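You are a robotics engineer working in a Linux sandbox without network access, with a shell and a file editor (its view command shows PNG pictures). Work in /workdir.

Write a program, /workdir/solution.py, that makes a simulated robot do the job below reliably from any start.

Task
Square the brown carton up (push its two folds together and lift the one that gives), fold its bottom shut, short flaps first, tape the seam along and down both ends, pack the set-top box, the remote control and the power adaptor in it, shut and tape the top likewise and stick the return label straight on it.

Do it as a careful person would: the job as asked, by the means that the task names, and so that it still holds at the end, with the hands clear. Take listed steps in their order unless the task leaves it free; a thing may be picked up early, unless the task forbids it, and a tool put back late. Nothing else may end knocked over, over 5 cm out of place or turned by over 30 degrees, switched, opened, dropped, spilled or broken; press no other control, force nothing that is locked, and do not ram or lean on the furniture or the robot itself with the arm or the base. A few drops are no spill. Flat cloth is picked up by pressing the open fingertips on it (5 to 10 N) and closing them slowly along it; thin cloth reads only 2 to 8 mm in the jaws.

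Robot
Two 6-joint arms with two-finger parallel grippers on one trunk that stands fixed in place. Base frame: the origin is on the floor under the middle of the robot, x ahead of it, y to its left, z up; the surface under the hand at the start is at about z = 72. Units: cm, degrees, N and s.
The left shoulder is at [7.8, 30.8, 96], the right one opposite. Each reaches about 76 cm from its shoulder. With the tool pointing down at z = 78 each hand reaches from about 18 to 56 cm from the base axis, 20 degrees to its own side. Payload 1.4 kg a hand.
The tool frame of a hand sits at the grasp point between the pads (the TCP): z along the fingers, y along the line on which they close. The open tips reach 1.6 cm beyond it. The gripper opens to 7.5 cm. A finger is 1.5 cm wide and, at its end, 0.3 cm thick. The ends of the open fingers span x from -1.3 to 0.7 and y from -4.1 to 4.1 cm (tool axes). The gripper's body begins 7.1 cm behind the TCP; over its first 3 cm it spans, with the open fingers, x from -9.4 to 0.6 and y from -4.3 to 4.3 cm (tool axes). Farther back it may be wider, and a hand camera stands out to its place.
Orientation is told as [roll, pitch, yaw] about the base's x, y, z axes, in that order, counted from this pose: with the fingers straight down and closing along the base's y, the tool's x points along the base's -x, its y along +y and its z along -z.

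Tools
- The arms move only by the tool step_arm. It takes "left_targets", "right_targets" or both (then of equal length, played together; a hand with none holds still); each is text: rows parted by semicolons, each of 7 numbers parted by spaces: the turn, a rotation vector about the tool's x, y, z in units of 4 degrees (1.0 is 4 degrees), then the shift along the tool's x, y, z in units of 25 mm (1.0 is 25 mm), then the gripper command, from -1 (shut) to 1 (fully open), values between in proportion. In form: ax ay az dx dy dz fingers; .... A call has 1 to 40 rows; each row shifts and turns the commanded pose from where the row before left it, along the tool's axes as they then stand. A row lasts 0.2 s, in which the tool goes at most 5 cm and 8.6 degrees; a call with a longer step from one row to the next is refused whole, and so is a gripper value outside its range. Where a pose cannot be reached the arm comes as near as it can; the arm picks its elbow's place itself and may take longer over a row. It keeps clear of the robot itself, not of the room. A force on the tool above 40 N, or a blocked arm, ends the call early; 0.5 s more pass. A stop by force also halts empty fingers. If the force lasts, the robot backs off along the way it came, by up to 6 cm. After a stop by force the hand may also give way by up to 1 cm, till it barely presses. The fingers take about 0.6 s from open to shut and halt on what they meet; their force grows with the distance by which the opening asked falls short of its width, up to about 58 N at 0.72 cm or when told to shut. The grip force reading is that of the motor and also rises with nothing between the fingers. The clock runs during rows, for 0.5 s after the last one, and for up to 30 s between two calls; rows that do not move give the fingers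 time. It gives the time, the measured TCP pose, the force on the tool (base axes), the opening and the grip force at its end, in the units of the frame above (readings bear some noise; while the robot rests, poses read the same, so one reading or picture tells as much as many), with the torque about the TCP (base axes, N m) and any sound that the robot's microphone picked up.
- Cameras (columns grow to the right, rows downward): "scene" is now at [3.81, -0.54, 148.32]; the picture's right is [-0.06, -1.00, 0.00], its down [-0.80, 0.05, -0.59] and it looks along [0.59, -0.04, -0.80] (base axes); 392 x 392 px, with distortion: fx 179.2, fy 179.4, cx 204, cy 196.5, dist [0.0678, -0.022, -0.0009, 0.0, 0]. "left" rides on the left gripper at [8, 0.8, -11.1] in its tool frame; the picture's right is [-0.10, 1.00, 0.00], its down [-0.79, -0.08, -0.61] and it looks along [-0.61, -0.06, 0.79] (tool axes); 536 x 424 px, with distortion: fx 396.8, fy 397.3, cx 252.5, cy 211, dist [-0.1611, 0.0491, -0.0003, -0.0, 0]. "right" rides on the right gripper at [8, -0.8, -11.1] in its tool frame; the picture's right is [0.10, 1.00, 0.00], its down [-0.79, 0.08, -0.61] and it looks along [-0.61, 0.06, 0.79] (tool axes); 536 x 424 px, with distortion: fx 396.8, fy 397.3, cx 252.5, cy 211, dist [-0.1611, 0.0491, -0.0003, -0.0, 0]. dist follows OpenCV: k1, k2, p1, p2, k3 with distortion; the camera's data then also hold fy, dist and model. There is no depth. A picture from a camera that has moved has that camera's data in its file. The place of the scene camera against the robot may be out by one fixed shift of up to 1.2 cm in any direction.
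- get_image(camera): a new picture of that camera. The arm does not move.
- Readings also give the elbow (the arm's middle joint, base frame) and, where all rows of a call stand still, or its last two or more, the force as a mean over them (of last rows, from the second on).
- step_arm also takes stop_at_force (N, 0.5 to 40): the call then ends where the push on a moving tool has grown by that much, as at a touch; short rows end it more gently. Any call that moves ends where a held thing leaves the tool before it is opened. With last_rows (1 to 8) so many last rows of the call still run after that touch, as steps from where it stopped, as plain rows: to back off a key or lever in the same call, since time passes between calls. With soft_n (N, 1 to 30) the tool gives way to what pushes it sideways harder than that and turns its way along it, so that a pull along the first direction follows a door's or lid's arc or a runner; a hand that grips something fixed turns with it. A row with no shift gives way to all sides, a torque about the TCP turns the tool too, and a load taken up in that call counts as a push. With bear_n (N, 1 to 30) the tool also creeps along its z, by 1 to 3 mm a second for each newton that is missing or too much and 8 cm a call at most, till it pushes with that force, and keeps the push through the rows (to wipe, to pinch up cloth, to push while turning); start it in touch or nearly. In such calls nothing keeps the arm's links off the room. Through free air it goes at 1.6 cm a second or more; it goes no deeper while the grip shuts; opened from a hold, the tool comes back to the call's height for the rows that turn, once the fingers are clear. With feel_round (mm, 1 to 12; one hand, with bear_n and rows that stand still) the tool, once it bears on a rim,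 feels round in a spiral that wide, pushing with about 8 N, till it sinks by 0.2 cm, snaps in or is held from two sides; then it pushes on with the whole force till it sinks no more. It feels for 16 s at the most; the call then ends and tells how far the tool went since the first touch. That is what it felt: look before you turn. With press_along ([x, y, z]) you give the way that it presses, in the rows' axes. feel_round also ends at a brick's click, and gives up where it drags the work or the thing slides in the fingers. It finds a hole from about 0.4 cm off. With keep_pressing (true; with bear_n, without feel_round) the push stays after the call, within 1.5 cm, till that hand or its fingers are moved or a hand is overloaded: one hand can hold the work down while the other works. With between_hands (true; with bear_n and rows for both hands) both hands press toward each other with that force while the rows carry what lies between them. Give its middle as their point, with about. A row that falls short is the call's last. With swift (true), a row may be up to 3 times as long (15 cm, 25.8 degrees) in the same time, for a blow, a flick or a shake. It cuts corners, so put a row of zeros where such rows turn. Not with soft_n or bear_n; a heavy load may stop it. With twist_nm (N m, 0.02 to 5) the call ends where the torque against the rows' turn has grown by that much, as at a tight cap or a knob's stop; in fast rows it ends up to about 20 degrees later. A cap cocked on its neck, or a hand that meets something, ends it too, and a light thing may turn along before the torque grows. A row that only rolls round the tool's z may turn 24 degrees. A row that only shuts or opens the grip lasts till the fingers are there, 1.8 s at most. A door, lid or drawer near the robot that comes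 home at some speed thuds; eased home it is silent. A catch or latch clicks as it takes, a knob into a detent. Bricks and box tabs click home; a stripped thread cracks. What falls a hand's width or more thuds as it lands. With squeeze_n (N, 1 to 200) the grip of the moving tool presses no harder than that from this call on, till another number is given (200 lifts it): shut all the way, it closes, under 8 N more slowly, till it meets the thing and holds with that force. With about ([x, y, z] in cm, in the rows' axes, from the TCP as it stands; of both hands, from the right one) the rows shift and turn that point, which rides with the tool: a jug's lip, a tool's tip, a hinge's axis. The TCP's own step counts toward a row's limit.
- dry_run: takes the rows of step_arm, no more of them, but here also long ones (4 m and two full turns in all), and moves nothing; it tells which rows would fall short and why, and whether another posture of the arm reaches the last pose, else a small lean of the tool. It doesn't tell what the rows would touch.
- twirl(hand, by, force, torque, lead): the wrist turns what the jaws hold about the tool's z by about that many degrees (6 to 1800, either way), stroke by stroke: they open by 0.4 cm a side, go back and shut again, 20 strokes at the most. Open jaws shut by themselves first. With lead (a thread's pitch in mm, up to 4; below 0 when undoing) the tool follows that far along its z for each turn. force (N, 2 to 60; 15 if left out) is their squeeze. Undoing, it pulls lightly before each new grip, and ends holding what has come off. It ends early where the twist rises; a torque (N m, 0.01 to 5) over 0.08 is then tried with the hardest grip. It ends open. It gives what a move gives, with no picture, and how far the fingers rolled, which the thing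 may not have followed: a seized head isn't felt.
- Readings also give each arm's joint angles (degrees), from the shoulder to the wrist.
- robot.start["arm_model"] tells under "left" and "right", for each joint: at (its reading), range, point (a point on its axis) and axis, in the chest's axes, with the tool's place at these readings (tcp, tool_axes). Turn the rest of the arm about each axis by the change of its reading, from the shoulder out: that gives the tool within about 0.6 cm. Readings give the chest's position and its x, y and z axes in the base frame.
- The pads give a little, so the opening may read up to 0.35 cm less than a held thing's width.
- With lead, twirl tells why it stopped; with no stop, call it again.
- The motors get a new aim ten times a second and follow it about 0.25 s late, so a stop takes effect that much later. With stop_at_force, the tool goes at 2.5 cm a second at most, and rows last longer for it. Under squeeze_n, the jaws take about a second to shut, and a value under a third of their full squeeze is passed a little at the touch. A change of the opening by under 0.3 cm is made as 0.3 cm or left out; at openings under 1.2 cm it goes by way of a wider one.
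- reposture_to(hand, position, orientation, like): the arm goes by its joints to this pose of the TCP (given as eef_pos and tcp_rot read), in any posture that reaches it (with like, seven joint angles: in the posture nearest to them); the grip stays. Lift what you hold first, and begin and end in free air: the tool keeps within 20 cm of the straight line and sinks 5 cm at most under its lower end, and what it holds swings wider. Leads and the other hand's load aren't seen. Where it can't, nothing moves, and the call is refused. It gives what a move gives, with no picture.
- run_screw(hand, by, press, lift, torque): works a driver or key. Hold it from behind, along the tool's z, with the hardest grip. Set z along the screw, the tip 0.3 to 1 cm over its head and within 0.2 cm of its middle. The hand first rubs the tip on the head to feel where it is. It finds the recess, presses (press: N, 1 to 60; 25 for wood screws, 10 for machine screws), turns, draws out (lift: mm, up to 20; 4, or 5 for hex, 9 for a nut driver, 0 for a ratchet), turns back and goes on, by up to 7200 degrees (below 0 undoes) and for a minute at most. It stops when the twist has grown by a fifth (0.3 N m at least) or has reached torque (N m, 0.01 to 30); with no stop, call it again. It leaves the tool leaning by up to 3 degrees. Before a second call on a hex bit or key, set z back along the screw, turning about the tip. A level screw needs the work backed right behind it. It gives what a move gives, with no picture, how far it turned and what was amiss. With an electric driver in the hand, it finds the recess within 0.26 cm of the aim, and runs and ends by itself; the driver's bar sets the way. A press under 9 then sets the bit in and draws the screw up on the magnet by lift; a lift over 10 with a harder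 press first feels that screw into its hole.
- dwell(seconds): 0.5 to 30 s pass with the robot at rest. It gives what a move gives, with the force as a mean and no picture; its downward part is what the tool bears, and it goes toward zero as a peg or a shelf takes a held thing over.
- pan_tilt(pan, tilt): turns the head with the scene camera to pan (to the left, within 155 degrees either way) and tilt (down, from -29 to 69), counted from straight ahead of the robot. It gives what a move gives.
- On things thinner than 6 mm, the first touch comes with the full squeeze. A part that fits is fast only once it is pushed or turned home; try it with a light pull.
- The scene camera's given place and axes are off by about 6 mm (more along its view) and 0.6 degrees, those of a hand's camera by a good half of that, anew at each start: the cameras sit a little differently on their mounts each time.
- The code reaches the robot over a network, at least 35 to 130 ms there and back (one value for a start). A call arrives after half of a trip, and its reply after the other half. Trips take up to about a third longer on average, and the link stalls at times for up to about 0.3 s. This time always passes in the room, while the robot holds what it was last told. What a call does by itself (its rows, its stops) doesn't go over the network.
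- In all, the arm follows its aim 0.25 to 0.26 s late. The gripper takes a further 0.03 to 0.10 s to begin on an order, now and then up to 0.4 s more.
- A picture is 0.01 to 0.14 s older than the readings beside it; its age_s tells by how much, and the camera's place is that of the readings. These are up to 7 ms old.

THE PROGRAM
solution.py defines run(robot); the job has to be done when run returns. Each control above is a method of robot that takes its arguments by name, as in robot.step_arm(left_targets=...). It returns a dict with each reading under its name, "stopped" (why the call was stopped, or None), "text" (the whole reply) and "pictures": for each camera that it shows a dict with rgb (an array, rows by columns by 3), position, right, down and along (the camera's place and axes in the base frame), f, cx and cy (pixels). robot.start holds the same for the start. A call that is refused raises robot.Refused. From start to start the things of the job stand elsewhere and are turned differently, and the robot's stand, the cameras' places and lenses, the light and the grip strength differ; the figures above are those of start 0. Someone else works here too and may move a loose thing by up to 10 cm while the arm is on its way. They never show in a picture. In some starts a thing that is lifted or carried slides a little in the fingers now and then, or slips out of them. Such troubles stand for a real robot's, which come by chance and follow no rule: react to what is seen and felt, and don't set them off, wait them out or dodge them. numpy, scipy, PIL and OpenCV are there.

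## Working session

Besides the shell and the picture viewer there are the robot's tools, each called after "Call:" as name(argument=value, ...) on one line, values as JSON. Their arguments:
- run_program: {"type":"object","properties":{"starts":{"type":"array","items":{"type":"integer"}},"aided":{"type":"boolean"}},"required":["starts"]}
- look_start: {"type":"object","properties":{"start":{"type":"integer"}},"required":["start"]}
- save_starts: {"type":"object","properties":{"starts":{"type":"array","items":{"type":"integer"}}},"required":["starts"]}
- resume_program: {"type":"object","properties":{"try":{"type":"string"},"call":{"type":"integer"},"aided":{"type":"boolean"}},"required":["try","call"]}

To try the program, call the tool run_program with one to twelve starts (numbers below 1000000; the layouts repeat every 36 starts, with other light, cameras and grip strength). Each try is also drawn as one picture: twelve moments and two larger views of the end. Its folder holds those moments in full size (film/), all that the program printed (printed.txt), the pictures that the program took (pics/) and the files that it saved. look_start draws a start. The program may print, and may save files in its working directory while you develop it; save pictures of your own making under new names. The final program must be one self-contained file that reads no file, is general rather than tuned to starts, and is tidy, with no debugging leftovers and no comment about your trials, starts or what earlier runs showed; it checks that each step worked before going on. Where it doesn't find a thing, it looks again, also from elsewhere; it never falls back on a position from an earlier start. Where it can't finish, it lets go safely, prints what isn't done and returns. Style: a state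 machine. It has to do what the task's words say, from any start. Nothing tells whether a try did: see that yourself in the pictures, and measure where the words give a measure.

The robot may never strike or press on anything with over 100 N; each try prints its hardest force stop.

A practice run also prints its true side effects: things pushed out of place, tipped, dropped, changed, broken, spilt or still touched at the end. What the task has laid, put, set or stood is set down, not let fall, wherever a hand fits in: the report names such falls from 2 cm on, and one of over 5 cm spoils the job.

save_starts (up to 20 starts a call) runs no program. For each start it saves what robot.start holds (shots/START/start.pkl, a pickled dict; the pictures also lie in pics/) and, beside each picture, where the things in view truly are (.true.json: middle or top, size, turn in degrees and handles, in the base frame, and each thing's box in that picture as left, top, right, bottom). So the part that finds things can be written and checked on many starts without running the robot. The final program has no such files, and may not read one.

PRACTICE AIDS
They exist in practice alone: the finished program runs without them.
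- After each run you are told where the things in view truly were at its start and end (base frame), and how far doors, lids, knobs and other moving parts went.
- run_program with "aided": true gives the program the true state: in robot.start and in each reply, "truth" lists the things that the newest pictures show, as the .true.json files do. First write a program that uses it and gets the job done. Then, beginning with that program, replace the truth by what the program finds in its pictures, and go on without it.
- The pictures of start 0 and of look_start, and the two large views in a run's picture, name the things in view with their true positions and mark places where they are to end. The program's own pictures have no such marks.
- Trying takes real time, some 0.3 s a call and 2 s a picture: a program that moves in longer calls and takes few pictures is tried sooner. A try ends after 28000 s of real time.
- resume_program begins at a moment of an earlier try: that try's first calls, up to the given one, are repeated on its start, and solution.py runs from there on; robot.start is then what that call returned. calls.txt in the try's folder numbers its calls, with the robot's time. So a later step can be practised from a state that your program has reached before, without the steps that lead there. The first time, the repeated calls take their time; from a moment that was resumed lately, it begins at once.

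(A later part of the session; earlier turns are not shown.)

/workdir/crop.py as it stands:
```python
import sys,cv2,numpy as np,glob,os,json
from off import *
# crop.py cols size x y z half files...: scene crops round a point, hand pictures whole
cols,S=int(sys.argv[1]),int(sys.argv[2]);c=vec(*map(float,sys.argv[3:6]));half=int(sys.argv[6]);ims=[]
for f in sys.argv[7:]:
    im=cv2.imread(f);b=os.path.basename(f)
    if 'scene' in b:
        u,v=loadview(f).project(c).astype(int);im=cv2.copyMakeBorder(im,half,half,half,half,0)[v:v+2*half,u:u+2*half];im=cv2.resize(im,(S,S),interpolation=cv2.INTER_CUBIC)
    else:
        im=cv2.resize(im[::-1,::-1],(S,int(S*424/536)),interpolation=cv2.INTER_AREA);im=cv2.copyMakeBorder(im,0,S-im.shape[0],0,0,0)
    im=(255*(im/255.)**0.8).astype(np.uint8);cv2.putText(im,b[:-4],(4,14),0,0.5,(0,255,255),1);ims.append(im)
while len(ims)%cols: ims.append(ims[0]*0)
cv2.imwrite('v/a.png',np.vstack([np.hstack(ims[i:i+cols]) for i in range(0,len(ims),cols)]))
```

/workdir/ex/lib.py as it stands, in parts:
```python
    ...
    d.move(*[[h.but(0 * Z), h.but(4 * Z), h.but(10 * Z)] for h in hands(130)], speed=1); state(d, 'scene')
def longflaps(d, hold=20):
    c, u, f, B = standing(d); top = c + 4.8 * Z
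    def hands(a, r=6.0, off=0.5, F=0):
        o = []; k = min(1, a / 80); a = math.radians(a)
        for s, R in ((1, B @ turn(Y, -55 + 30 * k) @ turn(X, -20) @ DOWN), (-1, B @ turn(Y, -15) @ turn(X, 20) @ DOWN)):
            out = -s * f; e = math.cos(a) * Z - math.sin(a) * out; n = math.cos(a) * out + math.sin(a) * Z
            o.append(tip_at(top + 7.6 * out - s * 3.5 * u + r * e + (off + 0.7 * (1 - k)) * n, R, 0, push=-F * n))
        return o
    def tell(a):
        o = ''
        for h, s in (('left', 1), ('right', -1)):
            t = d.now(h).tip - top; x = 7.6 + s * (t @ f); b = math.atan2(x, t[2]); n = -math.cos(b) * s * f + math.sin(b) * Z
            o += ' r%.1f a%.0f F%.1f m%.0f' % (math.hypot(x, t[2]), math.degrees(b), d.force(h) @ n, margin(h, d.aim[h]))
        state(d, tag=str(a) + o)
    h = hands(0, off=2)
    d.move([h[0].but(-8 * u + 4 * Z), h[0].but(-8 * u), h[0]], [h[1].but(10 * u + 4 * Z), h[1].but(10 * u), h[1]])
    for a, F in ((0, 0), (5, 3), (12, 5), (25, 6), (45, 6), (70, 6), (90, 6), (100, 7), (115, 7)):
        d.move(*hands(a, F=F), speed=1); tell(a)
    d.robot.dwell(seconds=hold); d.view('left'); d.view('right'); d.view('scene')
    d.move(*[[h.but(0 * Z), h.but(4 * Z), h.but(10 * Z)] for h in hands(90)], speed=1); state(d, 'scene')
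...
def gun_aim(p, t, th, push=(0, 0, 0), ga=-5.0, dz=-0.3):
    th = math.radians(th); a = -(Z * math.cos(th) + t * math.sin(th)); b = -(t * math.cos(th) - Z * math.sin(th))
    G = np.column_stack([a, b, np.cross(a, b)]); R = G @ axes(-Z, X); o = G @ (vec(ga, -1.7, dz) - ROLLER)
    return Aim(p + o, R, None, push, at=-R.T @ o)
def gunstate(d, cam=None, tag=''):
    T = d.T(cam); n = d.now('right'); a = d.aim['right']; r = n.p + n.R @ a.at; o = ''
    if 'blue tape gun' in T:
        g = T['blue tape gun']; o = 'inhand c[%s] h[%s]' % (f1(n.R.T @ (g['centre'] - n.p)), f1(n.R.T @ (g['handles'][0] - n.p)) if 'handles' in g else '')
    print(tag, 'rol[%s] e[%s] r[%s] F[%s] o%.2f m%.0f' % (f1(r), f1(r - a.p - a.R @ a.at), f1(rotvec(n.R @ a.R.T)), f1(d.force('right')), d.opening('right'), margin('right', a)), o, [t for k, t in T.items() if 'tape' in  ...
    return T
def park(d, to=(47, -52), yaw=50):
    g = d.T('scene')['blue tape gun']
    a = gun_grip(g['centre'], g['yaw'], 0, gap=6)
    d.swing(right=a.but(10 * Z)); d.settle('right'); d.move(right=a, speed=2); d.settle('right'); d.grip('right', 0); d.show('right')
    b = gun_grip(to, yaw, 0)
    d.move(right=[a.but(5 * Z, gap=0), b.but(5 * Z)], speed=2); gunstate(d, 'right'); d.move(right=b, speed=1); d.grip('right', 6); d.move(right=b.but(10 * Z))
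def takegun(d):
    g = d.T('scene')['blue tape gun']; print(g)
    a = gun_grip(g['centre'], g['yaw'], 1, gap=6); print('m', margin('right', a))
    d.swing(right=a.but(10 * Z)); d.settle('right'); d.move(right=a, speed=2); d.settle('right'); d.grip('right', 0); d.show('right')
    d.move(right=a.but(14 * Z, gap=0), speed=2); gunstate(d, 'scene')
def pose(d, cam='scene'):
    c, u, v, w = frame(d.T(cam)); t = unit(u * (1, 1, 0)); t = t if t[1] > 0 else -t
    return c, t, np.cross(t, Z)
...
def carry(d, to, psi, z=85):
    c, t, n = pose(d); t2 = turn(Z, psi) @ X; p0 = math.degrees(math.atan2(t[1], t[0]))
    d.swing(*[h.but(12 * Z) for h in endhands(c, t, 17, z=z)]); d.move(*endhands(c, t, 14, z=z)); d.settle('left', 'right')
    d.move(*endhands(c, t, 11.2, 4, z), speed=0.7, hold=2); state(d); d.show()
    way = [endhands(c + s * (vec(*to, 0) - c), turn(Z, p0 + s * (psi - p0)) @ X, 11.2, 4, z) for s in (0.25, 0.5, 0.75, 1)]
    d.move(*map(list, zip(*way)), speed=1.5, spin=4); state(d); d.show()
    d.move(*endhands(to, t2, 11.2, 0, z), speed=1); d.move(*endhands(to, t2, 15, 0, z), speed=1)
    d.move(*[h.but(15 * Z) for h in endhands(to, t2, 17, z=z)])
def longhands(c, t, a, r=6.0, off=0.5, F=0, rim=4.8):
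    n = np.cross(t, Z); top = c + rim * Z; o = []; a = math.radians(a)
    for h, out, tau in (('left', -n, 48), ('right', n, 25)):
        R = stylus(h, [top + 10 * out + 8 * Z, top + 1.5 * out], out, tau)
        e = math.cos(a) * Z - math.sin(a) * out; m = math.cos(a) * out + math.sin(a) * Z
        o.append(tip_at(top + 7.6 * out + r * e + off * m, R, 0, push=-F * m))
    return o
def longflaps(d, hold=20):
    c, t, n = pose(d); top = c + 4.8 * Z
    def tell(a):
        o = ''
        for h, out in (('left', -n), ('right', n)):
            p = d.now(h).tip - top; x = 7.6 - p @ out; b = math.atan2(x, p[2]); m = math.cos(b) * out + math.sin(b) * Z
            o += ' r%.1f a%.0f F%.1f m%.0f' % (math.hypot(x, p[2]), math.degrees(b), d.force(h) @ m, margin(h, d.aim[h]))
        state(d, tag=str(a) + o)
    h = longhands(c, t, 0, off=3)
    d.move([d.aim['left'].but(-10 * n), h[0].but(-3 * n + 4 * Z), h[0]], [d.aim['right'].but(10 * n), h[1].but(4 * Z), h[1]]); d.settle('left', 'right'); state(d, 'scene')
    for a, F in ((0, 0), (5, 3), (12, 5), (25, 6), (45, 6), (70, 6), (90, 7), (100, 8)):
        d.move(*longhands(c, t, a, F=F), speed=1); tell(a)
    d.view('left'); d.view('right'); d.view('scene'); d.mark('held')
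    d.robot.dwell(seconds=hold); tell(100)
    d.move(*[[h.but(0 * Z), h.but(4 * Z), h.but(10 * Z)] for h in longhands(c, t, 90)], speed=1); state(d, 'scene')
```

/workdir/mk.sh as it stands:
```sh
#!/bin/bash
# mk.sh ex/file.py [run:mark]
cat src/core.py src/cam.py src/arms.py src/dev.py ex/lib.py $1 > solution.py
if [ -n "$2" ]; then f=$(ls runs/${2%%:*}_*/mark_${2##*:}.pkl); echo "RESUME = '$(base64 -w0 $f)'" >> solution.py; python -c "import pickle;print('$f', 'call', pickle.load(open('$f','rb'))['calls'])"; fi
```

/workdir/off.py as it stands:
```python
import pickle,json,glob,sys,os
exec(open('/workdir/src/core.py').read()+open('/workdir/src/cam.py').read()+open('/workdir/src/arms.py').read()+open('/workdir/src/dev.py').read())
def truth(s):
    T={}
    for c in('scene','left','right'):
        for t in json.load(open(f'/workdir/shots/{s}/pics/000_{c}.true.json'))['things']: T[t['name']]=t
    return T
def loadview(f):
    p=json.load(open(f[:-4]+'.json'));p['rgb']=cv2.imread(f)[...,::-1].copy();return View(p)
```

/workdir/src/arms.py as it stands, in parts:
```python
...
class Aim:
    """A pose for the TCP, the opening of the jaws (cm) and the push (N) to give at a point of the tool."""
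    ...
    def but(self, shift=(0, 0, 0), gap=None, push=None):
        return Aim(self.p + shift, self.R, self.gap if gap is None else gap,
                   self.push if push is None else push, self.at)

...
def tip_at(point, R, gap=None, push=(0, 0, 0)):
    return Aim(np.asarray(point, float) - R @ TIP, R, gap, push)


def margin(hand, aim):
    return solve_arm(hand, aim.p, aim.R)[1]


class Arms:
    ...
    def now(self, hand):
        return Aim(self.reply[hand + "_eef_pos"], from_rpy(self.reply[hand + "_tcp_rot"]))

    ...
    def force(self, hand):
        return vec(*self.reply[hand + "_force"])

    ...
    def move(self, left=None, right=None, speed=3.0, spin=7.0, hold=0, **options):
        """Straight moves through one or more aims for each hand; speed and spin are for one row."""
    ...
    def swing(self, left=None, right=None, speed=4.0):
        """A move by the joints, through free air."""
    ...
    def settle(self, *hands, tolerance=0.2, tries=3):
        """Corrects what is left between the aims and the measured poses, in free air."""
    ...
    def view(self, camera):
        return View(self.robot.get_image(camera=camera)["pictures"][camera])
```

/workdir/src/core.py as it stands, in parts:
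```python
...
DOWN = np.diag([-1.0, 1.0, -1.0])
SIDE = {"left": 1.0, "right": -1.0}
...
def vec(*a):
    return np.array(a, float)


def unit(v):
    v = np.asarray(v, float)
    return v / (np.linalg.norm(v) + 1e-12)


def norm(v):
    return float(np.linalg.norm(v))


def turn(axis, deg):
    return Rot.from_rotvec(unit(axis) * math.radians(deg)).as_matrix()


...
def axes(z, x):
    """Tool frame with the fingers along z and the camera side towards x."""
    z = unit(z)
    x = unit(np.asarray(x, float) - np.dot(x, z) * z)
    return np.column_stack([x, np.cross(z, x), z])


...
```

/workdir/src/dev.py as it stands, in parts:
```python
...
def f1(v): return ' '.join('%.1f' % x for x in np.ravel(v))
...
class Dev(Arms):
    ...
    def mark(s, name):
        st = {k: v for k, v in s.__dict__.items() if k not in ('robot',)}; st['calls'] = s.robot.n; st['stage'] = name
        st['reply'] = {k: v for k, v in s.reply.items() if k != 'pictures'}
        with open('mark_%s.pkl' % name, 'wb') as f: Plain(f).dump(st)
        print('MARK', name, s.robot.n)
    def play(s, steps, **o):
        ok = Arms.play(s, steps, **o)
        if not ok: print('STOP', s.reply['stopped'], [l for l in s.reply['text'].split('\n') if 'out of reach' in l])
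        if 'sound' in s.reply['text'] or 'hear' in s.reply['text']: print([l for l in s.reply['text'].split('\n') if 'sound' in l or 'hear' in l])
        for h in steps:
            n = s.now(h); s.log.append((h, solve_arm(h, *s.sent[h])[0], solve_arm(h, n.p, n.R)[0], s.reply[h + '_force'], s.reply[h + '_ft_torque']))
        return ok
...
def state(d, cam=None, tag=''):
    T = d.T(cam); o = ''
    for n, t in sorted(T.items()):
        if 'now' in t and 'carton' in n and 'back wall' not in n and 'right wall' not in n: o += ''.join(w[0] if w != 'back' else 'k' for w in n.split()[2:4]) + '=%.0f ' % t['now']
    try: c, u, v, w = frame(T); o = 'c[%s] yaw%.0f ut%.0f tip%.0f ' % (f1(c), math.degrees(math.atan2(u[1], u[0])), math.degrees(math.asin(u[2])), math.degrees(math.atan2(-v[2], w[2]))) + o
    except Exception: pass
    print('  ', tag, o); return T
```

```bash
cd /workdir; cat > src/body.py <<'EOF'


def block_points(low, high, step=1.5):
    """Points on the faces of a block."""
    grid = np.stack(np.meshgrid(*[np.linspace(a, b, max(2, round((b - a) / step) + 1)) for a, b in zip(low, high)]), -1)
    grid = grid.reshape(-1, 3)
    return grid[(np.isclose(grid, low) | np.isclose(grid, high)).any(1)]


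def finger_points():
    depth = np.arange(0, 7.4, 1.2)
    back, thick = np.interp(depth, (0, 5.5, 7.3), (-1.2, -4.5, -9)), np.interp(depth, (0, 2, 7), (0.3, 0.7, 3))
    return np.array([(x, y, 1.6 - d) for d, b, t in zip(depth, back, thick)
                     for x in np.linspace(b, 0.7, round((0.7 - b) / 2) + 1) for y in (0, t)])


FINGER = finger_points()
HAND_BODY = np.r_[block_points((-9.4, -5, -10), (0.6, 5, -7.1), 2.5), block_points((-8, -3.3, -20), (-0.8, 3.3, -11), 3),
                  block_points((6.7, -2, -12.6), (9.5, 2, -9.8), 2), np.linspace((0, 0, -16), (7, 0, -12), 5)]


def hand_points(aim, skip=0.0):
    """Outline of a hand in the base frame, without the last centimetres of its fingers."""
    finger = FINGER[FINGER[:, 2] <= 1.6 - skip] + (aim.gap or 0.0) / 2 * Y
    return aim.p + np.r_[finger, finger * (1, -1, 1), HAND_BODY] @ aim.R.T


class Block:
    """A thing's place, axes and size."""

    def __init__(self, centre, R, size):
        self.centre, self.R, self.size = np.asarray(centre, float), R, np.asarray(size, float)

    def distance(self, points):
        d = np.abs((points - self.centre) @ self.R) - self.size / 2
        return np.linalg.norm(np.maximum(d, 0), axis=-1) + np.minimum(d.max(-1), 0)


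def clearance(points, blocks):
    return min((float(block.distance(points).min()) for block in blocks), default=99.0)


def apart(a, b):
    return float(np.linalg.norm(hand_points(a)[:, None] - hand_points(b), axis=-1).min())
EOF
sed -i 's#src/arms.py src/dev.py#src/arms.py src/body.py src/dev.py#' mk.sh; sed -i "s#open('/workdir/src/arms.py').read()+#open('/workdir/src/arms.py').read()+open('/workdir/src/body.py').read()+#" off.py
python - <<'EOF'
s=open('ex/lib.py').read()
i=s.index('def longhands('); j=s.index('def longflaps(d, hold=20):\n    c, t, n = pose')
s=s[:i]+'''def flaphand(hinge, out, R, a, off=0.0, F=0, reach=1.8):
    lam = math.degrees(math.atan2(R[:, 2] @ out, -R[2, 2])); b = math.radians(max(a, lam)); a = math.radians(a)
    e = lambda a: math.cos(a) * Z - math.sin(a) * out
    m = math.cos(b) * out + math.sin(b) * Z
    thick = 0.25 + 0.8 * abs(R[:, 0] @ m) + 0.3 * abs(R[:, 1] @ m)
    return tip_at(hinge + 7.6 * e(a) - reach * e(b) + (off + thick) * m, R, 0, push=-F * m)
def longhands(c, t, a, off=0.0, F=0, rim=4.8):
    n = np.cross(t, Z); top = c + rim * Z
    RL = axes(lean(-n, 42, t, 42), t - n); RR = axes(lean(-n, 24, -t, 36), -n)
    return [flaphand(top - 7.6 * n + 0.5 * t, -n, RL, a, off, F), flaphand(top + 7.6 * n, n, RR, a, off, F)]
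def lean(out, tau, back, rho):
    return unit(-Z - math.tan(math.radians(tau)) * out - math.tan(math.radians(rho)) * back)
'''+s[j:]
open('ex/lib.py','w').write(s)
from off import *
exec(s)
for c in ((44,-15),(50,-20),(52,-28),(42,-25)):
  for psi in (75,90,105):
    t=turn(Z,psi)@X; cc=vec(*c,84.4); n=np.cross(t,Z)
    print(c,psi,[[round(margin(h,a)) for h,a in zip(SIDE,x)]+[round(apart(*x),1)] for x in (longhands(cc,t,0,off=2),longhands(cc,t,45),longhands(cc,t,90))])
EOF
```

```text
(44, -15) 75 [[69, 48, 9.1], [71, 60, 3.0], [70, 59, 1.5]]
(44, -15) 90 [[75, 27, 9.1], [68, 50, 3.0], [69, 57, 1.5]]
(44, -15) 105 [[58, 6, 9.1], [55, 36, 3.0], [60, 47, 1.5]]
(50, -20) 75 [[55, 15, 9.1], [29, 52, 3.0], [25, 61, 1.5]]
(50, -20) 90 [[43, -7, 9.1], [26, 36, 3.0], [26, 50, 1.5]]
(50, -20) 105 [[20, -27, 9.1], [15, 14, 3.0], [18, 33, 1.5]]
(52, -28) 75 [[13, -5, 9.1], [-13, 39, 3.0], [-17, 54, 1.5]]
(52, -28) 90 [[-1, -26, 9.1], [-17, 16, 3.0], [-18, 37, 1.5]]
(52, -28) 105 [[-25, -45, 9.1], [-30, -6, 3.0], [-28, 15, 1.5]]
(42, -25) 75 [[55, 42, 9.1], [33, 53, 3.0], [32, 57, 1.5]]
(42, -25) 90 [[37, 28, 9.1], [26, 41, 3.0], [27, 51, 1.5]]
(42, -25) 105 [[8, 11, 9.1], [10, 26, 3.0], [15, 36, 1.5]]
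```

```bash
cd /workdir; python - <<'EOF'
s=open('ex/lib.py').read()
s=s.replace("h = longhands(c, t, 0, off=3)\n    d.move([d.aim['left'].but(-10 * n), h[0].but(-3 * n + 4 * Z), h[0]], [d.aim['right'].but(10 * n), h[1].but(4 * Z), h[1]])","h = longhands(c, t, 0, off=1.5)\n    d.move([h[0].but(16 * t - 3 * n + 2 * Z), h[0].but(-3 * n + 2 * Z), h[0]], [h[1].but(-14 * t + 4 * Z), h[1].but(4 * Z), h[1]])")
s=s.replace("(90, 7), (100, 8)):","(85, 7), (92, 7)):")
open('ex/lib.py','w').write(s)
EOF
cat > ex/e9.py <<'EOF'
def run(robot):
    d = Dev(robot)
    carry(d, (43, -15), 92); d.mark('station')
    longflaps(d, 30); d.mark('long')
EOF
./mk.sh ex/e9.py 024:short
```

```text
runs/024_start14/mark_short.pkl call 57
```

Call:
resume_program(try="024_start14", call=57, aided=true)

```text
start 14: the program ran to its end; ended at 159 s after 29 calls; force stops 0; side effects: none; picture: runs/030_start14/film.png
truly, at the start (base frame, cm): brown carton middle [41.0, -13.4, 72.2], turned -88.0 degrees; set-top box middle [30.5, 11.8, 73.4], turned 117.0 degrees; brown carton inside top [36.8, -13.5, 79.8], turned -88.0 degrees; remote control middle [44.9, 20.1, 73.0], turned 17.0 degrees; power adaptor middle [47.5, 6.9, 73.5], turned 150.0 degrees; return label middle [62.3, 10.9, 79.5], turned -73.0 degrees; brown carton front bottom flap middle [32.3, -13.7, 72.2], turned to 0.0 degrees (shut 90.0, open 0.0); brown carton left bottom flap middle [32.6, -10.2, 72.8], turned to 0.0 degrees (shut 90.0, open 0.0); brown carton left wall middle [40.8, -9.9, 72.8], turned to 2.0 degrees (shut 90.0, open 0.0); brown carton back bottom flap middle [32.9, -28.7, 73.1], turned to 0.0 degrees (shut 90.0, open 0.0); brown carton back wall middle [41.6, -28.4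, 73.1], turned to 178.0 degrees (shut 90.0, open 0.0); brown carton front top flap middle [49.6, -13.0, 72.2], turned to 0.0 degrees (shut 90.0, open 0.0); brown carton left top flap middle [49.1, -9.5, 72.8], turned to 0.0 degrees (shut 90.0, open 0.0); brown carton back top flap middle [50.2, -28.0, 73.1], turned to 0.0 degrees (shut 90.0, open 0.0); blue tape gun middle [51.7, -46.1, 74.9], turned -2.0 degrees; label feeder middle [65.4, 11.8, 75.7], turned -73.0 degrees
truly, at the end (base frame, cm): brown carton middle [36.8, -14.1, 84.4], turned -92.0 degrees; set-top box middle [30.5, 11.8, 73.4], turned 117.0 degrees; brown carton inside top [44.5, -14.4, 88.6], turned -92.0 degrees; remote control middle [44.9, 20.1, 73.0], turned 17.0 degrees; power adaptor middle [47.5, 6.9, 73.5], turned 150.0 degrees; return label middle [62.3, 10.9, 79.5], turned -73.0 degrees; brown carton front bottom flap middle [39.9, -14.2, 91.5], turned to 53.2 degrees (shut 90.0, open 0.0); brown carton back bottom flap middle [49.1, -14.9, 91.5], turned to 53.2 degrees (shut 90.0, open 0.0); brown carton left bottom flap middle [44.7, -7.2, 89.0], turned to 88.1 degrees (shut 90.0, open 0.0); brown carton right bottom flap middle [44.3, -21.9, 89.0], turned to 88.1 degrees (shut 90.0, open 0.0); brown carton back wall middle [52.2, -15.0, 84.4], turned to 91.3 degrees (shut 90.0, open 0.0); brown carton front top flap middle [36.7, -14.1, 75.8], turned to -1.1 degrees (shut 90.0, open 0.0); carton leaflet middle [79.7, -23.5, 85.3], turned -90.0 degrees; blue tape gun middle [51.7, -46.1, 74.9], turned -2.0 degrees; label feeder middle [65.4, 11.8, 75.7], turned -73.0 degrees
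truly, parts that move: brown carton front bottom flap turns from 90 (shut) to 0 (open) degrees: 0 at the start, 0 to 90.3 on the way, 53.2 at the end; brown carton left bottom flap turns from 90 (shut) to 0 (open) degrees: 0 at the start, 0 to 90.1 on the way, 88.1 at the end; brown carton left wall turns from 90 (shut) to 0 (open) degrees: 2 at the start, 2 to 89.5 on the way, 89.5 at the end; brown carton back bottom flap turns from 90 (shut) to 0 (open) degrees: 0 at the start, 0 to 90.3 on the way, 53.2 at the end; brown carton back wall turns from 90 (shut) to 0 (open) degrees: 178 at the start, 90.4 to 178 on the way, 91.3 at the end; brown carton front top flap turns from 90 (shut) to 0 (open) degrees: 0 at the start, -2.3 to 1.5 on the way, -1.1 at the end; brown carton left top flap turns from 90 (shut) to 0 (open) degrees: 0 at the start, 0 to 1.2 on the way, 1.1 at the end; brown carton back top flap turns from 90 (shut) to 0 (open) degrees: 0 at the start, -0.1 to 3 on the way, 2.1 at the end
    c[48.2 -14.3 84.4] yaw-88 ut0 tip90 kb=0 fb=1 ft=1 lb=87 lt=1 lw=87 rb=86 rt=0 
t108 L tip[47.5 -3.7 85.6] e[-0.0 -0.3 0.6] r[-1.1 -0.1 -0.2] F[-7.2 7.7 1.0] o0.00 m26
t108 R tip[48.4 -25.6 85.3] e[-0.0 0.2 0.3] r[1.2 -0.2 0.1] F[4.0 -6.3 0.4] o0.00 m39
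    c[43.6 -14.7 84.4] yaw-89 ut0 tip90 kb=0 kt=0 fb=1 ft=1 lb=87 lt=1 lw=87 rb=86 rt=0 
t109 L tip[43.0 -4.0 85.1] e[0.4 -0.2 0.1] r[-0.7 -0.6 0.4] F[5.8 1.4 0.1] o0.00 m51
t109 R tip[43.6 -26.0 85.2] e[0.2 0.2 0.2] r[0.9 -0.5 0.1] F[-3.4 -2.0 0.3] o0.00 m39
MARK station 68
    c[43.6 -14.7 84.4] yaw-89 ut0 tip90 kb=0 kt=0 fb=1 ft=1 lb=87 lt=1 lw=87 rb=86 rt=0 
   0 r6.0 a-8 F2.9 m75 r6.9 a-16 F8.4 m39 c[43.6 -14.7 84.4] yaw-89 ut0 tip90 kb=0 kt=0 fb=1 ft=1 lb=87 lt=1 lw=87 rb=86 rt=0 
   5 r6.0 a-0 F3.8 m76 r6.5 a-8 F9.9 m41 c[43.7 -14.7 84.4] yaw-89 ut0 tip90 kb=8 kt=0 fb=4 ft=1 lb=87 lt=1 lw=88 rb=86 rt=0 
   12 r5.9 a7 F8.5 m75 r6.2 a2 F3.1 m43 c[43.8 -14.7 84.4] yaw-90 ut0 tip90 kb=16 kt=0 fb=10 ft=1 lb=87 lt=1 lw=88 rb=86 rt=0 
   25 r5.9 a17 F11.8 m72 r5.9 a11 F11.3 m46 c[44.1 -14.7 84.4] yaw-92 ut0 tip90 kb=26 kt=1 fb=17 ft=0 lb=87 lt=1 lw=89 rb=86 rt=0 
   45 r5.8 a31 F11.5 m70 r5.5 a30 F9.8 m50 c[44.2 -14.8 84.4] yaw-92 ut0 tip90 kb=45 kt=1 fb=33 ft=0 lb=87 lt=1 lw=89 rb=87 rt=0 
   70 r5.6 a55 F8.6 m70 r5.8 a66 F5.3 m56 c[44.5 -14.8 84.4] yaw-92 ut0 tip90 kb=76 kt=2 fb=69 ft=-2 lb=89 lt=1 lw=89 rb=89 
   85 r5.3 a66 F12.2 m71 r5.7 a83 F4.7 m57 c[44.5 -14.8 84.4] yaw-92 ut0 tip90 kb=89 kt=3 fb=82 ft=-2 lb=90 lw=90 rb=90 rt=0 
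   92 r6.1 a73 F9.4 m72 r5.7 a86 F10.2 m57 c[44.4 -14.8 84.4] yaw-92 ut0 tip90 kb=90 kt=2 fb=90 ft=-1 lb=90 lw=90 rb=90 rt=0 
MARK held 83
   100 r6.1 a73 F9.4 m72 r5.7 a86 F10.2 m57 c[44.4 -14.8 84.4] yaw-92 ut0 tip90 kb=90 kt=2 fb=90 ft=-1 lb=90 lw=90 rb=90 rt=0 
    c[44.5 -14.9 84.4] yaw-92 ut0 tip90 kb=53 fb=53 ft=-1 lb=88 rb=88 
MARK long 86
```

```bash
cd /workdir; cat >> ex/lib.py <<'EOF'
def holdflaps(d, c, t, at=8.5, rim=5.0, F=15, pitch=42):
    R = axes(lean(t, pitch, t, 0), t); p = c + at * t + rim * Z
    d.swing(left=tip_at(p + 10 * Z + 5 * t, R, 5.5)); d.move(tip_at(p + 6 * Z, R, 5.5)); d.settle('left')
    for z, f, g in ((3.5, 2, 5.5), (2, 7, 5), (0.5, 12, 4.5), (0.3, F, 4.5)):
        d.move(tip_at(p + z * Z, R, g, push=-f * Z), speed=1); state(d, tag=f1(d.now('left').tip - p))
EOF
cat > ex/t1.py <<'EOF'
def run(robot):
    d = Dev(robot)
    d.swing(Aim((30, 35, 97), DOWN), Aim((30, -40, 97), DOWN))
    park(d, (49, -50), 42); takegun(d)
    d.load['right'] = (5.0, vec(6.5, -1.8, 0)); d.trim['right'] *= 0
    c, t, n = pose(d); d.mem['pose'] = (c, t, n)
    d.swing(right=gun_aim(c - 20 * t + 1 * Z, t, -15)); d.settle('right'); gunstate(d, 'scene'); d.mark('gun')
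    holdflaps(d, c, t); d.view('left'); d.mark('hold')
    for s, z, th, F in ((-13.5, 0.5, -15, 0 * Z), (-12.4, 0.5, -15, 2 * t), (-12.4, 0.5, -15, 4 * t), (-12.4, 2.5, -15, 4 * t), (-12.4, 5, -15, 4 * t), (-11.9, 5.9, -12, 3 * t - 3 * Z), (-11, 6.3, -8, -6 * Z), (-8, 6.3, 0, -7 * Z), (-3, 6.3, 0, -7 * Z), (2, 6.3, 0, -7 * Z)):
        d.move(right=gun_aim(c + s * t + z * Z, t, th, push=F), speed=0.7); gunstate(d, None, s); state(d)
    d.view('left'); d.view('scene'); d.mark('half')
EOF
./mk.sh ex/t1.py 030:long; python - <<'EOF'
from off import *
exec(open('ex/lib.py').read())
c=vec(44.5,-14.9,84.4);t=turn(Z,88)@X
print([round(margin('right',gun_aim(c+s*t+z*Z,t,th))) for s,z,th in ((-20,1,-15),(-12.4,.5,-15),(-12.4,5,-15),(-8,6.3,0),(2,6.3,0),(11,6.3,0),(11,6.3,45),(12.4,1,50),(12.4,1,10))])
print(margin('left',tip_at(c+8.5*t+5*Z,axes(lean(t,42,t,0),t))))
EOF
```

```text
runs/030_start14/mark_long.pkl call 86
[25, 19, 27, 32, 39, 40, 25, 24, 34]
36.94942365289597
```

Call:
resume_program(try="030_start14", call=86, aided=true)

```text
start 14: the program ran to its end; ended at 226 s after 48 calls; force stops 0; side effects: rt carton back bottom is still touched; rt carton front bottom is still touched; rt gun is still touched; picture: runs/031_start14/film.png
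truly, at the start (base frame, cm): brown carton middle [41.0, -13.4, 72.2], turned -88.0 degrees; set-top box middle [30.5, 11.8, 73.4], turned 117.0 degrees; brown carton inside top [36.8, -13.5, 79.8], turned -88.0 degrees; remote control middle [44.9, 20.1, 73.0], turned 17.0 degrees; power adaptor middle [47.5, 6.9, 73.5], turned 150.0 degrees; return label middle [62.3, 10.9, 79.5], turned -73.0 degrees; brown carton front bottom flap middle [32.3, -13.7, 72.2], turned to 0.0 degrees (shut 90.0, open 0.0); brown carton left bottom flap middle [32.6, -10.2, 72.8], turned to 0.0 degrees (shut 90.0, open 0.0); brown carton left wall middle [40.8, -9.9, 72.8], turned to 2.0 degrees (shut 90.0, open 0.0); brown carton back bottom flap middle [32.9, -28.7, 73.1], turned to 0.0 degrees (shut 90.0, open 0.0); brown carton back wall middle [41.6, -28.4, 73.1], turned to 178.0 degrees (shut 90.0, open 0.0); brown carton front top flap middle [49.6, -13.0, 72.2], turned to 0.0 degrees (shut 90.0, open 0.0); brown carton left top flap middle [49.1, -9.5, 72.8], turned to 0.0 degrees (shut 90.0, open 0.0); brown carton back top flap middle [50.2, -28.0, 73.1], turned to 0.0 degrees (shut 90.0, open 0.0); blue tape gun middle [51.7, -46.1, 74.9], turned -2.0 degrees; label feeder middle [65.4, 11.8, 75.7], turned -73.0 degrees
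truly, at the end (base frame, cm): brown carton middle [37.1, -12.9, 84.8], turned -94.0 degrees; set-top box middle [30.5, 11.8, 73.4], turned 117.0 degrees; brown carton inside top [44.7, -13.4, 89.0], turned -94.0 degrees; remote control middle [44.9, 20.1, 73.0], turned 17.0 degrees; power adaptor middle [47.5, 6.9, 73.5], turned 150.0 degrees; return label middle [62.3, 10.9, 79.5], turned -73.0 degrees; brown carton left bottom flap middle [45.2, -6.2, 88.9], turned to 90.3 degrees (shut 90.0, open 0.0); brown carton left wall middle [45.6, -2.6, 84.3], turned to 88.6 degrees (shut 90.0, open 0.0); blue tape gun middle [40.3, -25.9, 98.8], turned -135.0 degrees; brown carton front bottom flap middle [40.9, -13.0, 89.6], turned to 90.0 degrees (shut 90.0, open 0.0); brown carton back bottom flap middle [48.6, -14.0, 89.6], turned to 90.3 degrees (shut 90.0, open 0.0); brown carton right bottom flap middle [44.3, -20.9, 89.5], turned to 90.2 degrees (shut 90.0, open 0.0); brown carton back wall middle [52.4, -14.5, 84.8], turned to 91.4 degrees (shut 90.0, open 0.0); brown carton right wall middle [43.9, -24.8, 85.3], turned to 88.6 degrees (shut 90.0, open 0.0); brown carton front top flap middle [36.8, -13.3, 76.2], turned to -3.3 degrees (shut 90.0, open 0.0); label feeder middle [65.4, 11.8, 75.7], turned -73.0 degrees
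truly, parts that move: brown carton front bottom flap turns from 90 (shut) to 0 (open) degrees: 0 at the start, 0 to 90.3 on the way, 90 at the end; brown carton left bottom flap turns from 90 (shut) to 0 (open) degrees: 0 at the start, 0 to 90.3 on the way, 90.3 at the end; brown carton left wall turns from 90 (shut) to 0 (open) degrees: 2 at the start, 2 to 89.6 on the way, 88.6 at the end; brown carton back bottom flap turns from 90 (shut) to 0 (open) degrees: 0 at the start, 0 to 90.3 on the way, 90.3 at the end; brown carton back wall turns from 90 (shut) to 0 (open) degrees: 178 at the start, 90.4 to 178 on the way, 91.4 at the end; brown carton front top flap turns from 90 (shut) to 0 (open) degrees: 0 at the start, -3.3 to 1.5 on the way, -3.3 at the end; brown carton left top flap turns from 90 (shut) to 0 (open) degrees: 0 at the start, 0 to 1.2 on the way, 1.1 at the end; brown carton back top flap turns from 90 (shut) to 0 (open) degrees: 0 at the start, -0.1 to 5.7 on the way, 5.7 at the end
w-92 ut0 tip90 kb=80 kt=1 fb=78 ft=-0 lb=89 lt=1 lw=89 rb=89 
   -0.2 0.1 0.7 c[44.4 -14.6 84.4] yaw-92 ut0 tip90 kb=90 kt=1 fb=89 ft=-0 lb=90 lt=1 lw=89 rb=90 
   -0.3 0.2 0.5 c[44.4 -14.6 84.4] yaw-92 ut0 tip90 kb=90 kt=1 fb=89 ft=-0 lb=90 lt=1 lw=89 rb=90 
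MARK hold 122
-13.5 rol[44.0 -28.3 85.1] e[0.1 0.0 0.2] r[0.2 -0.2 -0.1] F[5.6 -2.7 -5.1] o2.18 m19 inhand c[5.4 -1.8 -0.5] h[-4.0 -0.4 -0.4] []
    c[44.5 -14.6 84.4] yaw-92 ut0 tip90 kb=90 kt=1 fb=89 ft=-1 lb=90 lw=89 rb=90 
-12.4 rol[44.0 -27.3 85.1] e[-0.0 -0.0 0.2] r[0.7 -0.1 -0.3] F[3.4 -5.1 -4.3] o2.18 m19 inhand c[5.4 -2.0 -0.6] h[-4.0 -0.6 -0.4] []
    c[44.5 -14.6 84.4] yaw-92 ut0 tip90 kb=90 kt=1 fb=89 ft=-1 lb=90 lw=89 rb=90 
['heard: rip']
-12.4 rol[44.0 -27.2 85.1] e[-0.0 0.1 0.2] r[0.6 -0.1 -0.6] F[0.3 -3.6 -2.8] o2.18 m19 inhand c[5.4 -2.0 -0.6] h[-4.1 -0.5 -0.4] []
    c[44.5 -14.6 84.4] yaw-92 ut0 tip90 kb=90 kt=1 fb=89 ft=-1 lb=90 lw=89 rb=90 
['heard: rip']
-12.4 rol[43.8 -27.2 86.7] e[-0.2 0.1 -0.2] r[0.6 0.6 -0.7] F[-0.5 -4.1 -9.4] o2.18 m22 inhand c[5.4 -2.0 -0.6] h[-4.0 -0.7 -0.4] []
    c[44.5 -14.6 84.4] yaw-92 ut0 tip90 kb=90 kt=1 fb=89 ft=-1 lb=90 lw=89 rb=90 
['heard: rip']
-12.4 rol[43.8 -27.2 89.1] e[-0.3 0.1 -0.3] r[0.6 0.6 -0.7] F[0.4 -2.7 -6.2] o2.18 m27 inhand c[5.4 -2.0 -0.6] h[-4.0 -0.6 -0.4] []
    c[44.5 -14.6 84.4] yaw-92 ut0 tip90 kb=90 kt=1 fb=89 ft=-1 lb=90 lw=89 rb=90 
-11.9 rol[42.4 -27.1 87.9] e[-1.7 -0.4 -2.4] r[-0.4 4.1 -0.5] F[1.0 -3.6 -8.7] o2.18 m29 inhand c[5.5 -2.0 -0.7] h[-4.0 -0.5 -0.4] []
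    c[44.5 -14.6 84.4] yaw-92 ut0 tip90 kb=90 kt=2 fb=89 ft=-1 lb=90 lw=89 rb=90 
['heard: snap']
-11 rol[39.5 -27.1 85.2] e[-4.6 -1.3 -5.5] r[-2.4 10.7 -0.6] F[1.5 -1.7 -4.0] o2.18 m30 inhand c[5.5 -1.8 -0.6] h[-3.9 -0.3 -0.4] []
    c[44.5 -14.6 84.4] yaw-92 ut0 tip90 kb=90 kt=2 fb=89 ft=-1 lb=90 lw=89 rb=90 
-8 rol[38.3 -26.7 83.9] e[-5.9 -3.9 -6.8] r[-7.0 13.6 -2.1] F[-4.0 -4.9 -6.1] o2.18 m32 inhand c[5.4 -1.8 -0.6] h[-3.9 -0.3 -0.4] []
    c[44.5 -14.6 84.4] yaw-92 ut0 tip90 kb=90 kt=2 fb=89 ft=-1 lb=90 lw=89 rb=90 
-3 rol[37.4 -26.1 83.4] e[-7.0 -8.2 -7.3] r[-14.7 15.6 -5.0] F[-4.6 -7.9 -5.3] o2.18 m35 inhand c[5.4 -2.0 -0.7] h[-3.9 -0.3 -0.4] []
    c[44.5 -14.4 84.4] yaw-93 ut0 tip90 kb=90 kt=2 fb=89 ft=-1 lb=90 lw=89 rb=90 
2 rol[37.5 -25.2 84.3] e[-7.1 -12.3 -6.4] r[-20.1 15.5 -10.4] F[-4.5 -11.0 -2.6] o2.18 m39 inhand c[5.4 -2.2 -0.6] h[-3.9 -0.4 -0.4] []
    c[44.8 -13.8 84.8] yaw-95 ut2 tip90 kb=90 kt=6 fb=90 ft=-3 lb=90 lw=89 rb=90 
MARK half 134
```

```bash
cd /workdir; python crop.py 3 536 44 -20 88 45 $(ls runs/031_start14/pics/*.png | tail -3)
```

```text
(no output)
```

View /workdir/v/a.png

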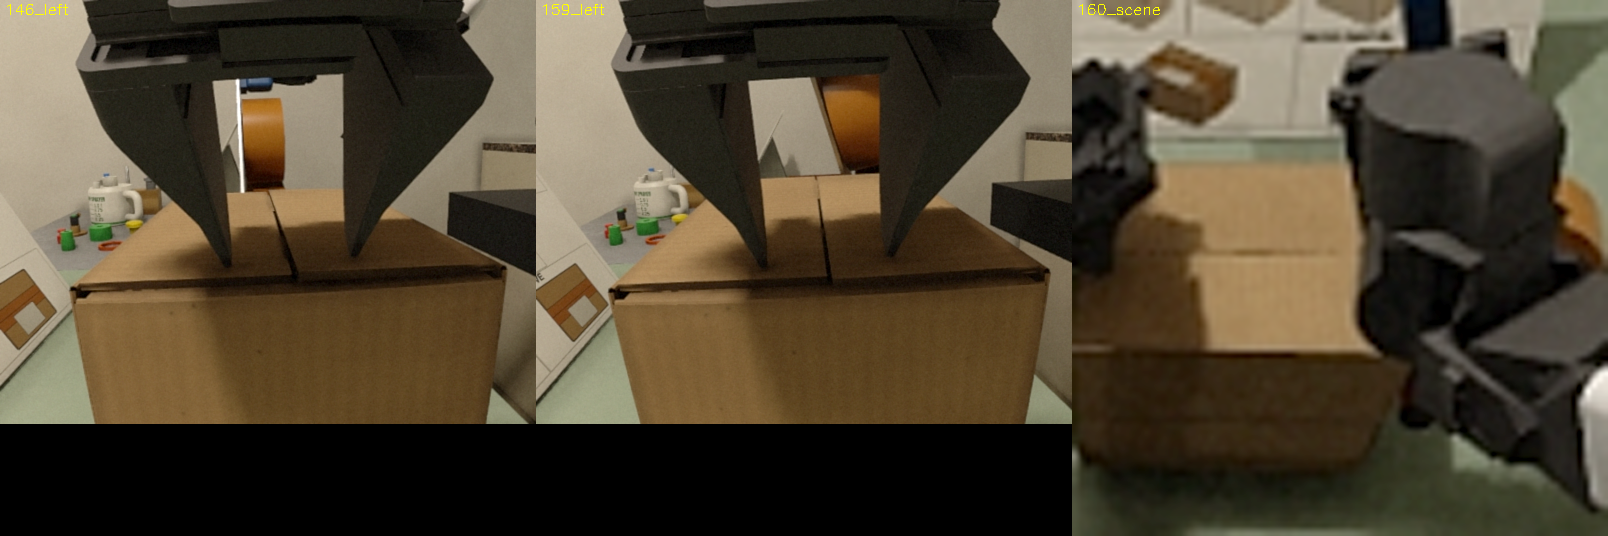

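```bash
cd /workdir; python - <<'EOF'
s=open('src/dev.py').read()
s=s.replace("""        if 'sound' in s.reply['text'] or 'hear' in s.reply['text']: print([l for l in s.reply['text'].split('\\n') if 'sound' in l or 'hear' in l])""","""        if 'heard' in s.reply['text']: print(*[l for l in s.reply['text'].split('\\n') if 'heard' in l], end=' ')""")
open('src/dev.py','w').write(s)
EOF
cat >> ex/lib.py <<'EOF'
def roll(d, way, cam=None):
    c, t, n = d.mem['pose']
    for s, z, th, F in way:
        d.move(right=gun_aim(c + s * t + z * Z, t, th, push=F[0] * t + F[1] * Z), speed=0.7)
        a = d.aim['right']; h = d.now('right'); r = h.p + h.R @ a.at - c
        state(d, tag='%s,%s: rol[%s] F[%s]' % (s, z, f1((r @ t, r @ n, r[2])), f1((d.force('right') @ t, d.force('right')[2]))))
    if cam: d.view(cam)
EOF
cat > ex/t2.py <<'EOF'
def run(robot):
    d = Dev(robot); c, t, n = d.mem['pose']
    roll(d, ((-13.5, 0.5, -15, (0, 0)), (-12.4, 0.5, -15, (4, 0)), (-12.4, 4, -15, (4, 0)), (-12.4, 6, -15, (1, 0)), (-12, 7.5, -12, (0, 0))), 'left')
    roll(d, ((-9.5, 7, -8, (0, 0)), (-9, 6.3, -8, (0, -5)), (-3, 6.3, 0, (0, -6)), (3, 6.3, 0, (0, -6))), 'left'); d.mark('half')
    a = d.aim['left']; d.move([a.but(push=(0, 0, 0)), a.but(4 * Z + 3 * t, push=(0, 0, 0))], speed=1); state(d, 'left')
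    d.move(a.but(4 * Z + 22 * t, push=(0, 0, 0), gap=7.5)); state(d, 'left'); d.mark('free')
    roll(d, ((6, 6.3, 0, (0, -6)), (10, 6.3, 0, (0, -6))), 'left'); d.view('scene'); d.mark('end')
    roll(d, ((10, 6.3, 0, (0, 0)), (13, 6.3, 20, (0, 0)), (13, 6.3, 45, (0, 0))), 'left')
    roll(d, ((12.6, 4, 50, (0, 0)), (12.4, 1, 55, (0, 0))), 'left')
    roll(d, ((12.4, 1, 40, (0, 0)), (12.4, 1, 30, (0, 0)), (13, 1, 20, (0, 0)), (14, 1, 10, (0, 0))), 'left')
    roll(d, ((14, 12, 10, (0, 0)),), 'left'); d.view('scene')
EOF
./mk.sh ex/t2.py 031:hold
```

```text
runs/031_start14/mark_hold.pkl call 122
```

Call:
resume_program(try="031_start14", call=122, aided=true)

```text
start 14: the program ran to its end; ended at 256 s after 34 calls; force stops 0; side effects: rt gun is still touched; picture: runs/032_start14/film.png
truly, at the start (base frame, cm): brown carton middle [41.0, -13.4, 72.2], turned -88.0 degrees; set-top box middle [30.5, 11.8, 73.4], turned 117.0 degrees; brown carton inside top [36.8, -13.5, 79.8], turned -88.0 degrees; remote control middle [44.9, 20.1, 73.0], turned 17.0 degrees; power adaptor middle [47.5, 6.9, 73.5], turned 150.0 degrees; return label middle [62.3, 10.9, 79.5], turned -73.0 degrees; brown carton front bottom flap middle [32.3, -13.7, 72.2], turned to 0.0 degrees (shut 90.0, open 0.0); brown carton left bottom flap middle [32.6, -10.2, 72.8], turned to 0.0 degrees (shut 90.0, open 0.0); brown carton left wall middle [40.8, -9.9, 72.8], turned to 2.0 degrees (shut 90.0, open 0.0); brown carton back bottom flap middle [32.9, -28.7, 73.1], turned to 0.0 degrees (shut 90.0, open 0.0); brown carton back wall middle [41.6, -28.4, 73.1], turned to 178.0 degrees (shut 90.0, open 0.0); brown carton front top flap middle [49.6, -13.0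, 72.2], turned to 0.0 degrees (shut 90.0, open 0.0); brown carton left top flap middle [49.1, -9.5, 72.8], turned to 0.0 degrees (shut 90.0, open 0.0); brown carton back top flap middle [50.2, -28.0, 73.1], turned to 0.0 degrees (shut 90.0, open 0.0); blue tape gun middle [51.7, -46.1, 74.9], turned -2.0 degrees; label feeder middle [65.4, 11.8, 75.7], turned -73.0 degrees
truly, at the end (base frame, cm): brown carton middle [36.7, -15.1, 84.4], turned -91.0 degrees; set-top box middle [30.5, 11.8, 73.4], turned 117.0 degrees; remote control middle [44.9, 20.1, 73.0], turned 17.0 degrees; power adaptor middle [47.5, 6.9, 73.5], turned 150.0 degrees; return label middle [62.3, 10.9, 79.5], turned -73.0 degrees; blue tape gun middle [44.5, -3.5, 110.4], turned -98.0 degrees; brown carton left wall middle [44.6, -4.2, 84.4], turned to 88.7 degrees (shut 90.0, open 0.0); brown carton left bottom flap middle [44.5, -8.1, 88.8], turned to 89.9 degrees (shut 90.0, open 0.0); label feeder middle [65.4, 11.8, 75.7], turned -73.0 degrees; brown carton left top flap middle [44.6, -4.3, 76.2], turned to 1.1 degrees (shut 90.0, open 0.0); brown carton front bottom flap middle [40.6, -15.2, 89.2], turned to 90.2 degrees (shut 90.0, open 0.0); brown carton back bottom flap middle [48.3, -15.6, 89.2], turned to 90.2 degrees (shut 90.0, open 0.0); brown carton back wall middle [52.1, -15.7, 84.4], turned to 91.3 degrees (shut 90.0, open 0.0); brown carton back top flap middle [52.0, -15.7, 75.8], turned to 1.4 degrees (shut 90.0, open 0.0); brown carton front top flap middle [36.7, -15.1, 75.8], turned to -0.9 degrees (shut 90.0, open 0.0)
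truly, parts that move: brown carton front bottom flap turns from 90 (shut) to 0 (open) degrees: 0 at the start, 0 to 90.2 on the way, 90.2 at the end; brown carton left bottom flap turns from 90 (shut) to 0 (open) degrees: 0 at the start, 0 to 90.3 on the way, 89.9 at the end; brown carton left wall turns from 90 (shut) to 0 (open) degrees: 2 at the start, 2 to 88.7 on the way, 88.7 at the end; brown carton back bottom flap turns from 90 (shut) to 0 (open) degrees: 0 at the start, 0 to 90.3 on the way, 90.2 at the end; brown carton back wall turns from 90 (shut) to 0 (open) degrees: 178 at the start, 91.3 to 178 on the way, 91.3 at the end; brown carton front top flap turns from 90 (shut) to 0 (open) degrees: 0 at the start, -2 to 0 on the way, -0.9 at the end; brown carton left top flap turns from 90 (shut) to 0 (open) degrees: 0 at the start, 0 to 1.1 on the way, 1.1 at the end; brown carton back top flap turns from 90 (shut) to 0 (open) degrees: 0 at the start, 0 to 2.5 on the way, 1.4 at the end
   -12.4,4: rol[-12.3 -0.2 3.7] F[-4.4 -7.6] c[44.5 -14.6 84.4] yaw-92 ut0 tip90 kb=90 fb=89 ft=-1 lb=90 lw=89 rb=90 
   -12.4,6: rol[-12.0 -0.2 6.0] F[-0.8 -7.8] c[44.5 -14.6 84.4] yaw-92 ut0 tip90 kb=90 fb=89 ft=-1 lb=90 lw=89 rb=90 
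   -12,7.5: rol[-12.1 -0.1 7.4] F[-1.3 -6.8] c[44.5 -14.6 84.4] yaw-92 ut0 tip90 kb=90 fb=89 ft=-1 lb=90 lw=89 rb=90 
   -9.5,7: rol[-9.6 -0.0 7.1] F[0.3 -1.3] c[44.5 -14.6 84.4] yaw-92 ut0 tip90 kb=90 fb=89 ft=-1 lb=90 lw=89 rb=90 
heard: rip    -9,6.3: rol[-9.4 -0.4 6.2] F[-2.6 3.6] c[44.6 -14.6 84.4] yaw-92 ut0 tip90 kb=90 fb=90 ft=-2 lb=90 lw=89 rb=90 
heard: rip, rip    -3,6.3: rol[-3.5 0.1 6.3] F[-2.8 0.4] c[44.7 -14.6 84.4] yaw-92 ut0 tip90 kb=90 fb=90 ft=-2 lb=90 lw=89 rb=90 
heard: rip, rip    3,6.3: rol[2.3 -0.0 6.2] F[-3.1 1.3] c[44.7 -14.6 84.4] yaw-92 ut0 tip90 kb=90 fb=90 ft=-2 lb=90 lw=89 rb=90 
MARK half 133
    c[44.7 -14.2 84.4] yaw-92 ut0 tip90 kb=90 fb=90 ft=-2 lb=90 lw=89 rb=90 
    c[44.6 -14.2 84.4] yaw-92 ut0 tip90 kb=90 kt=2 fb=90 lb=90 lt=1 lw=89 rb=90 
MARK free 137
heard: rip    6,6.3: rol[5.3 -0.0 6.2] F[-2.5 -0.3] c[44.5 -14.2 84.4] yaw-92 ut0 tip90 kb=90 kt=2 fb=90 lb=90 lt=1 lw=89 rb=90 
heard: rip    10,6.3: rol[9.3 -0.0 6.3] F[-3.0 1.5] c[44.5 -14.2 84.4] yaw-92 ut0 tip90 kb=90 kt=2 fb=90 lb=90 lt=1 lw=89 rb=90 
MARK end 141
   10,6.3: rol[9.6 0.0 6.5] F[-5.2 -5.5] c[44.5 -14.2 84.4] yaw-92 ut0 tip90 kb=90 kt=2 fb=90 lb=90 lt=1 lw=89 rb=90 
   13,6.3: rol[12.5 -0.5 6.0] F[-5.1 -5.0] c[44.5 -14.2 84.4] yaw-92 ut0 tip90 kb=90 fb=90 ft=-1 lb=90 lt=1 lw=89 rb=90 
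   13,6.3: rol[12.5 -0.4 6.4] F[-5.9 -5.1] c[44.5 -14.2 84.4] yaw-92 ut0 tip90 kb=90 fb=90 ft=-1 lb=90 lt=1 lw=89 rb=90 
   12.6,4: rol[13.3 -0.0 5.7] F[-1.5 0.1] c[44.5 -14.2 84.4] yaw-92 ut0 tip90 kb=90 kt=2 fb=90 lb=90 lt=1 lw=89 rb=90 
   12.4,1: rol[14.3 0.5 4.2] F[-11.2 3.3] c[44.5 -14.2 84.4] yaw-92 ut0 tip90 kb=90 kt=2 fb=90 lb=90 lt=1 lw=89 rb=90 
   12.4,1: rol[12.7 -0.1 0.9] F[8.2 -5.6] c[44.5 -14.5 84.4] yaw-92 ut0 tip90 kb=90 kt=1 fb=90 lb=90 lt=1 lw=89 rb=90 
   12.4,1: rol[12.6 -0.1 1.1] F[7.7 -4.6] c[44.5 -15.0 84.4] yaw-91 ut0 tip90 kb=90 kt=1 fb=90 lb=90 lt=1 lw=89 rb=90 
   13,1: rol[13.0 -0.1 1.1] F[8.3 -4.9] c[44.4 -15.0 84.4] yaw-91 ut0 tip90 kb=90 kt=1 fb=90 lb=90 lt=1 lw=89 rb=90 
   14,1: rol[14.1 -0.1 1.1] F[5.3 -4.8] c[44.4 -15.0 84.4] yaw-91 ut0 tip90 kb=90 kt=1 fb=90 lb=90 lt=1 lw=89 rb=90 
   14,12: rol[13.7 -0.2 11.6] F[0.1 -7.8] c[44.4 -15.0 84.4] yaw-91 ut0 tip90 kb=90 kt=1 fb=90 lb=90 lt=1 lw=89 rb=90
```

```bash
cd /workdir; head -3 runs/032_start14/printed.txt; python crop.py 4 420 44 -15 88 45 $(ls runs/032_start14/pics/*.png | tail -11)
```

```text
   -13.5,0.5: rol[-13.5 0.1 0.7] F[-2.3 -5.1] c[44.5 -14.6 84.4] yaw-92 ut0 tip90 kb=90 fb=89 ft=-1 lb=90 lw=89 rb=90 
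heard: rip    -12.4,0.5: rol[-12.3 -0.1 0.6] F[-6.7 -0.5] c[44.5 -14.6 84.4] yaw-92 ut0 tip90 kb=90 fb=89 ft=-1 lb=90 lw=89 rb=90 
heard: rip    -12.4,4: rol[-12.3 -0.2 3.7] F[-4.4 -7.6] c[44.5 -14.6 84.4] yaw-92 ut0 tip90 kb=90 fb=89 ft=-1 lb=90 lw=89 rb=90 
```

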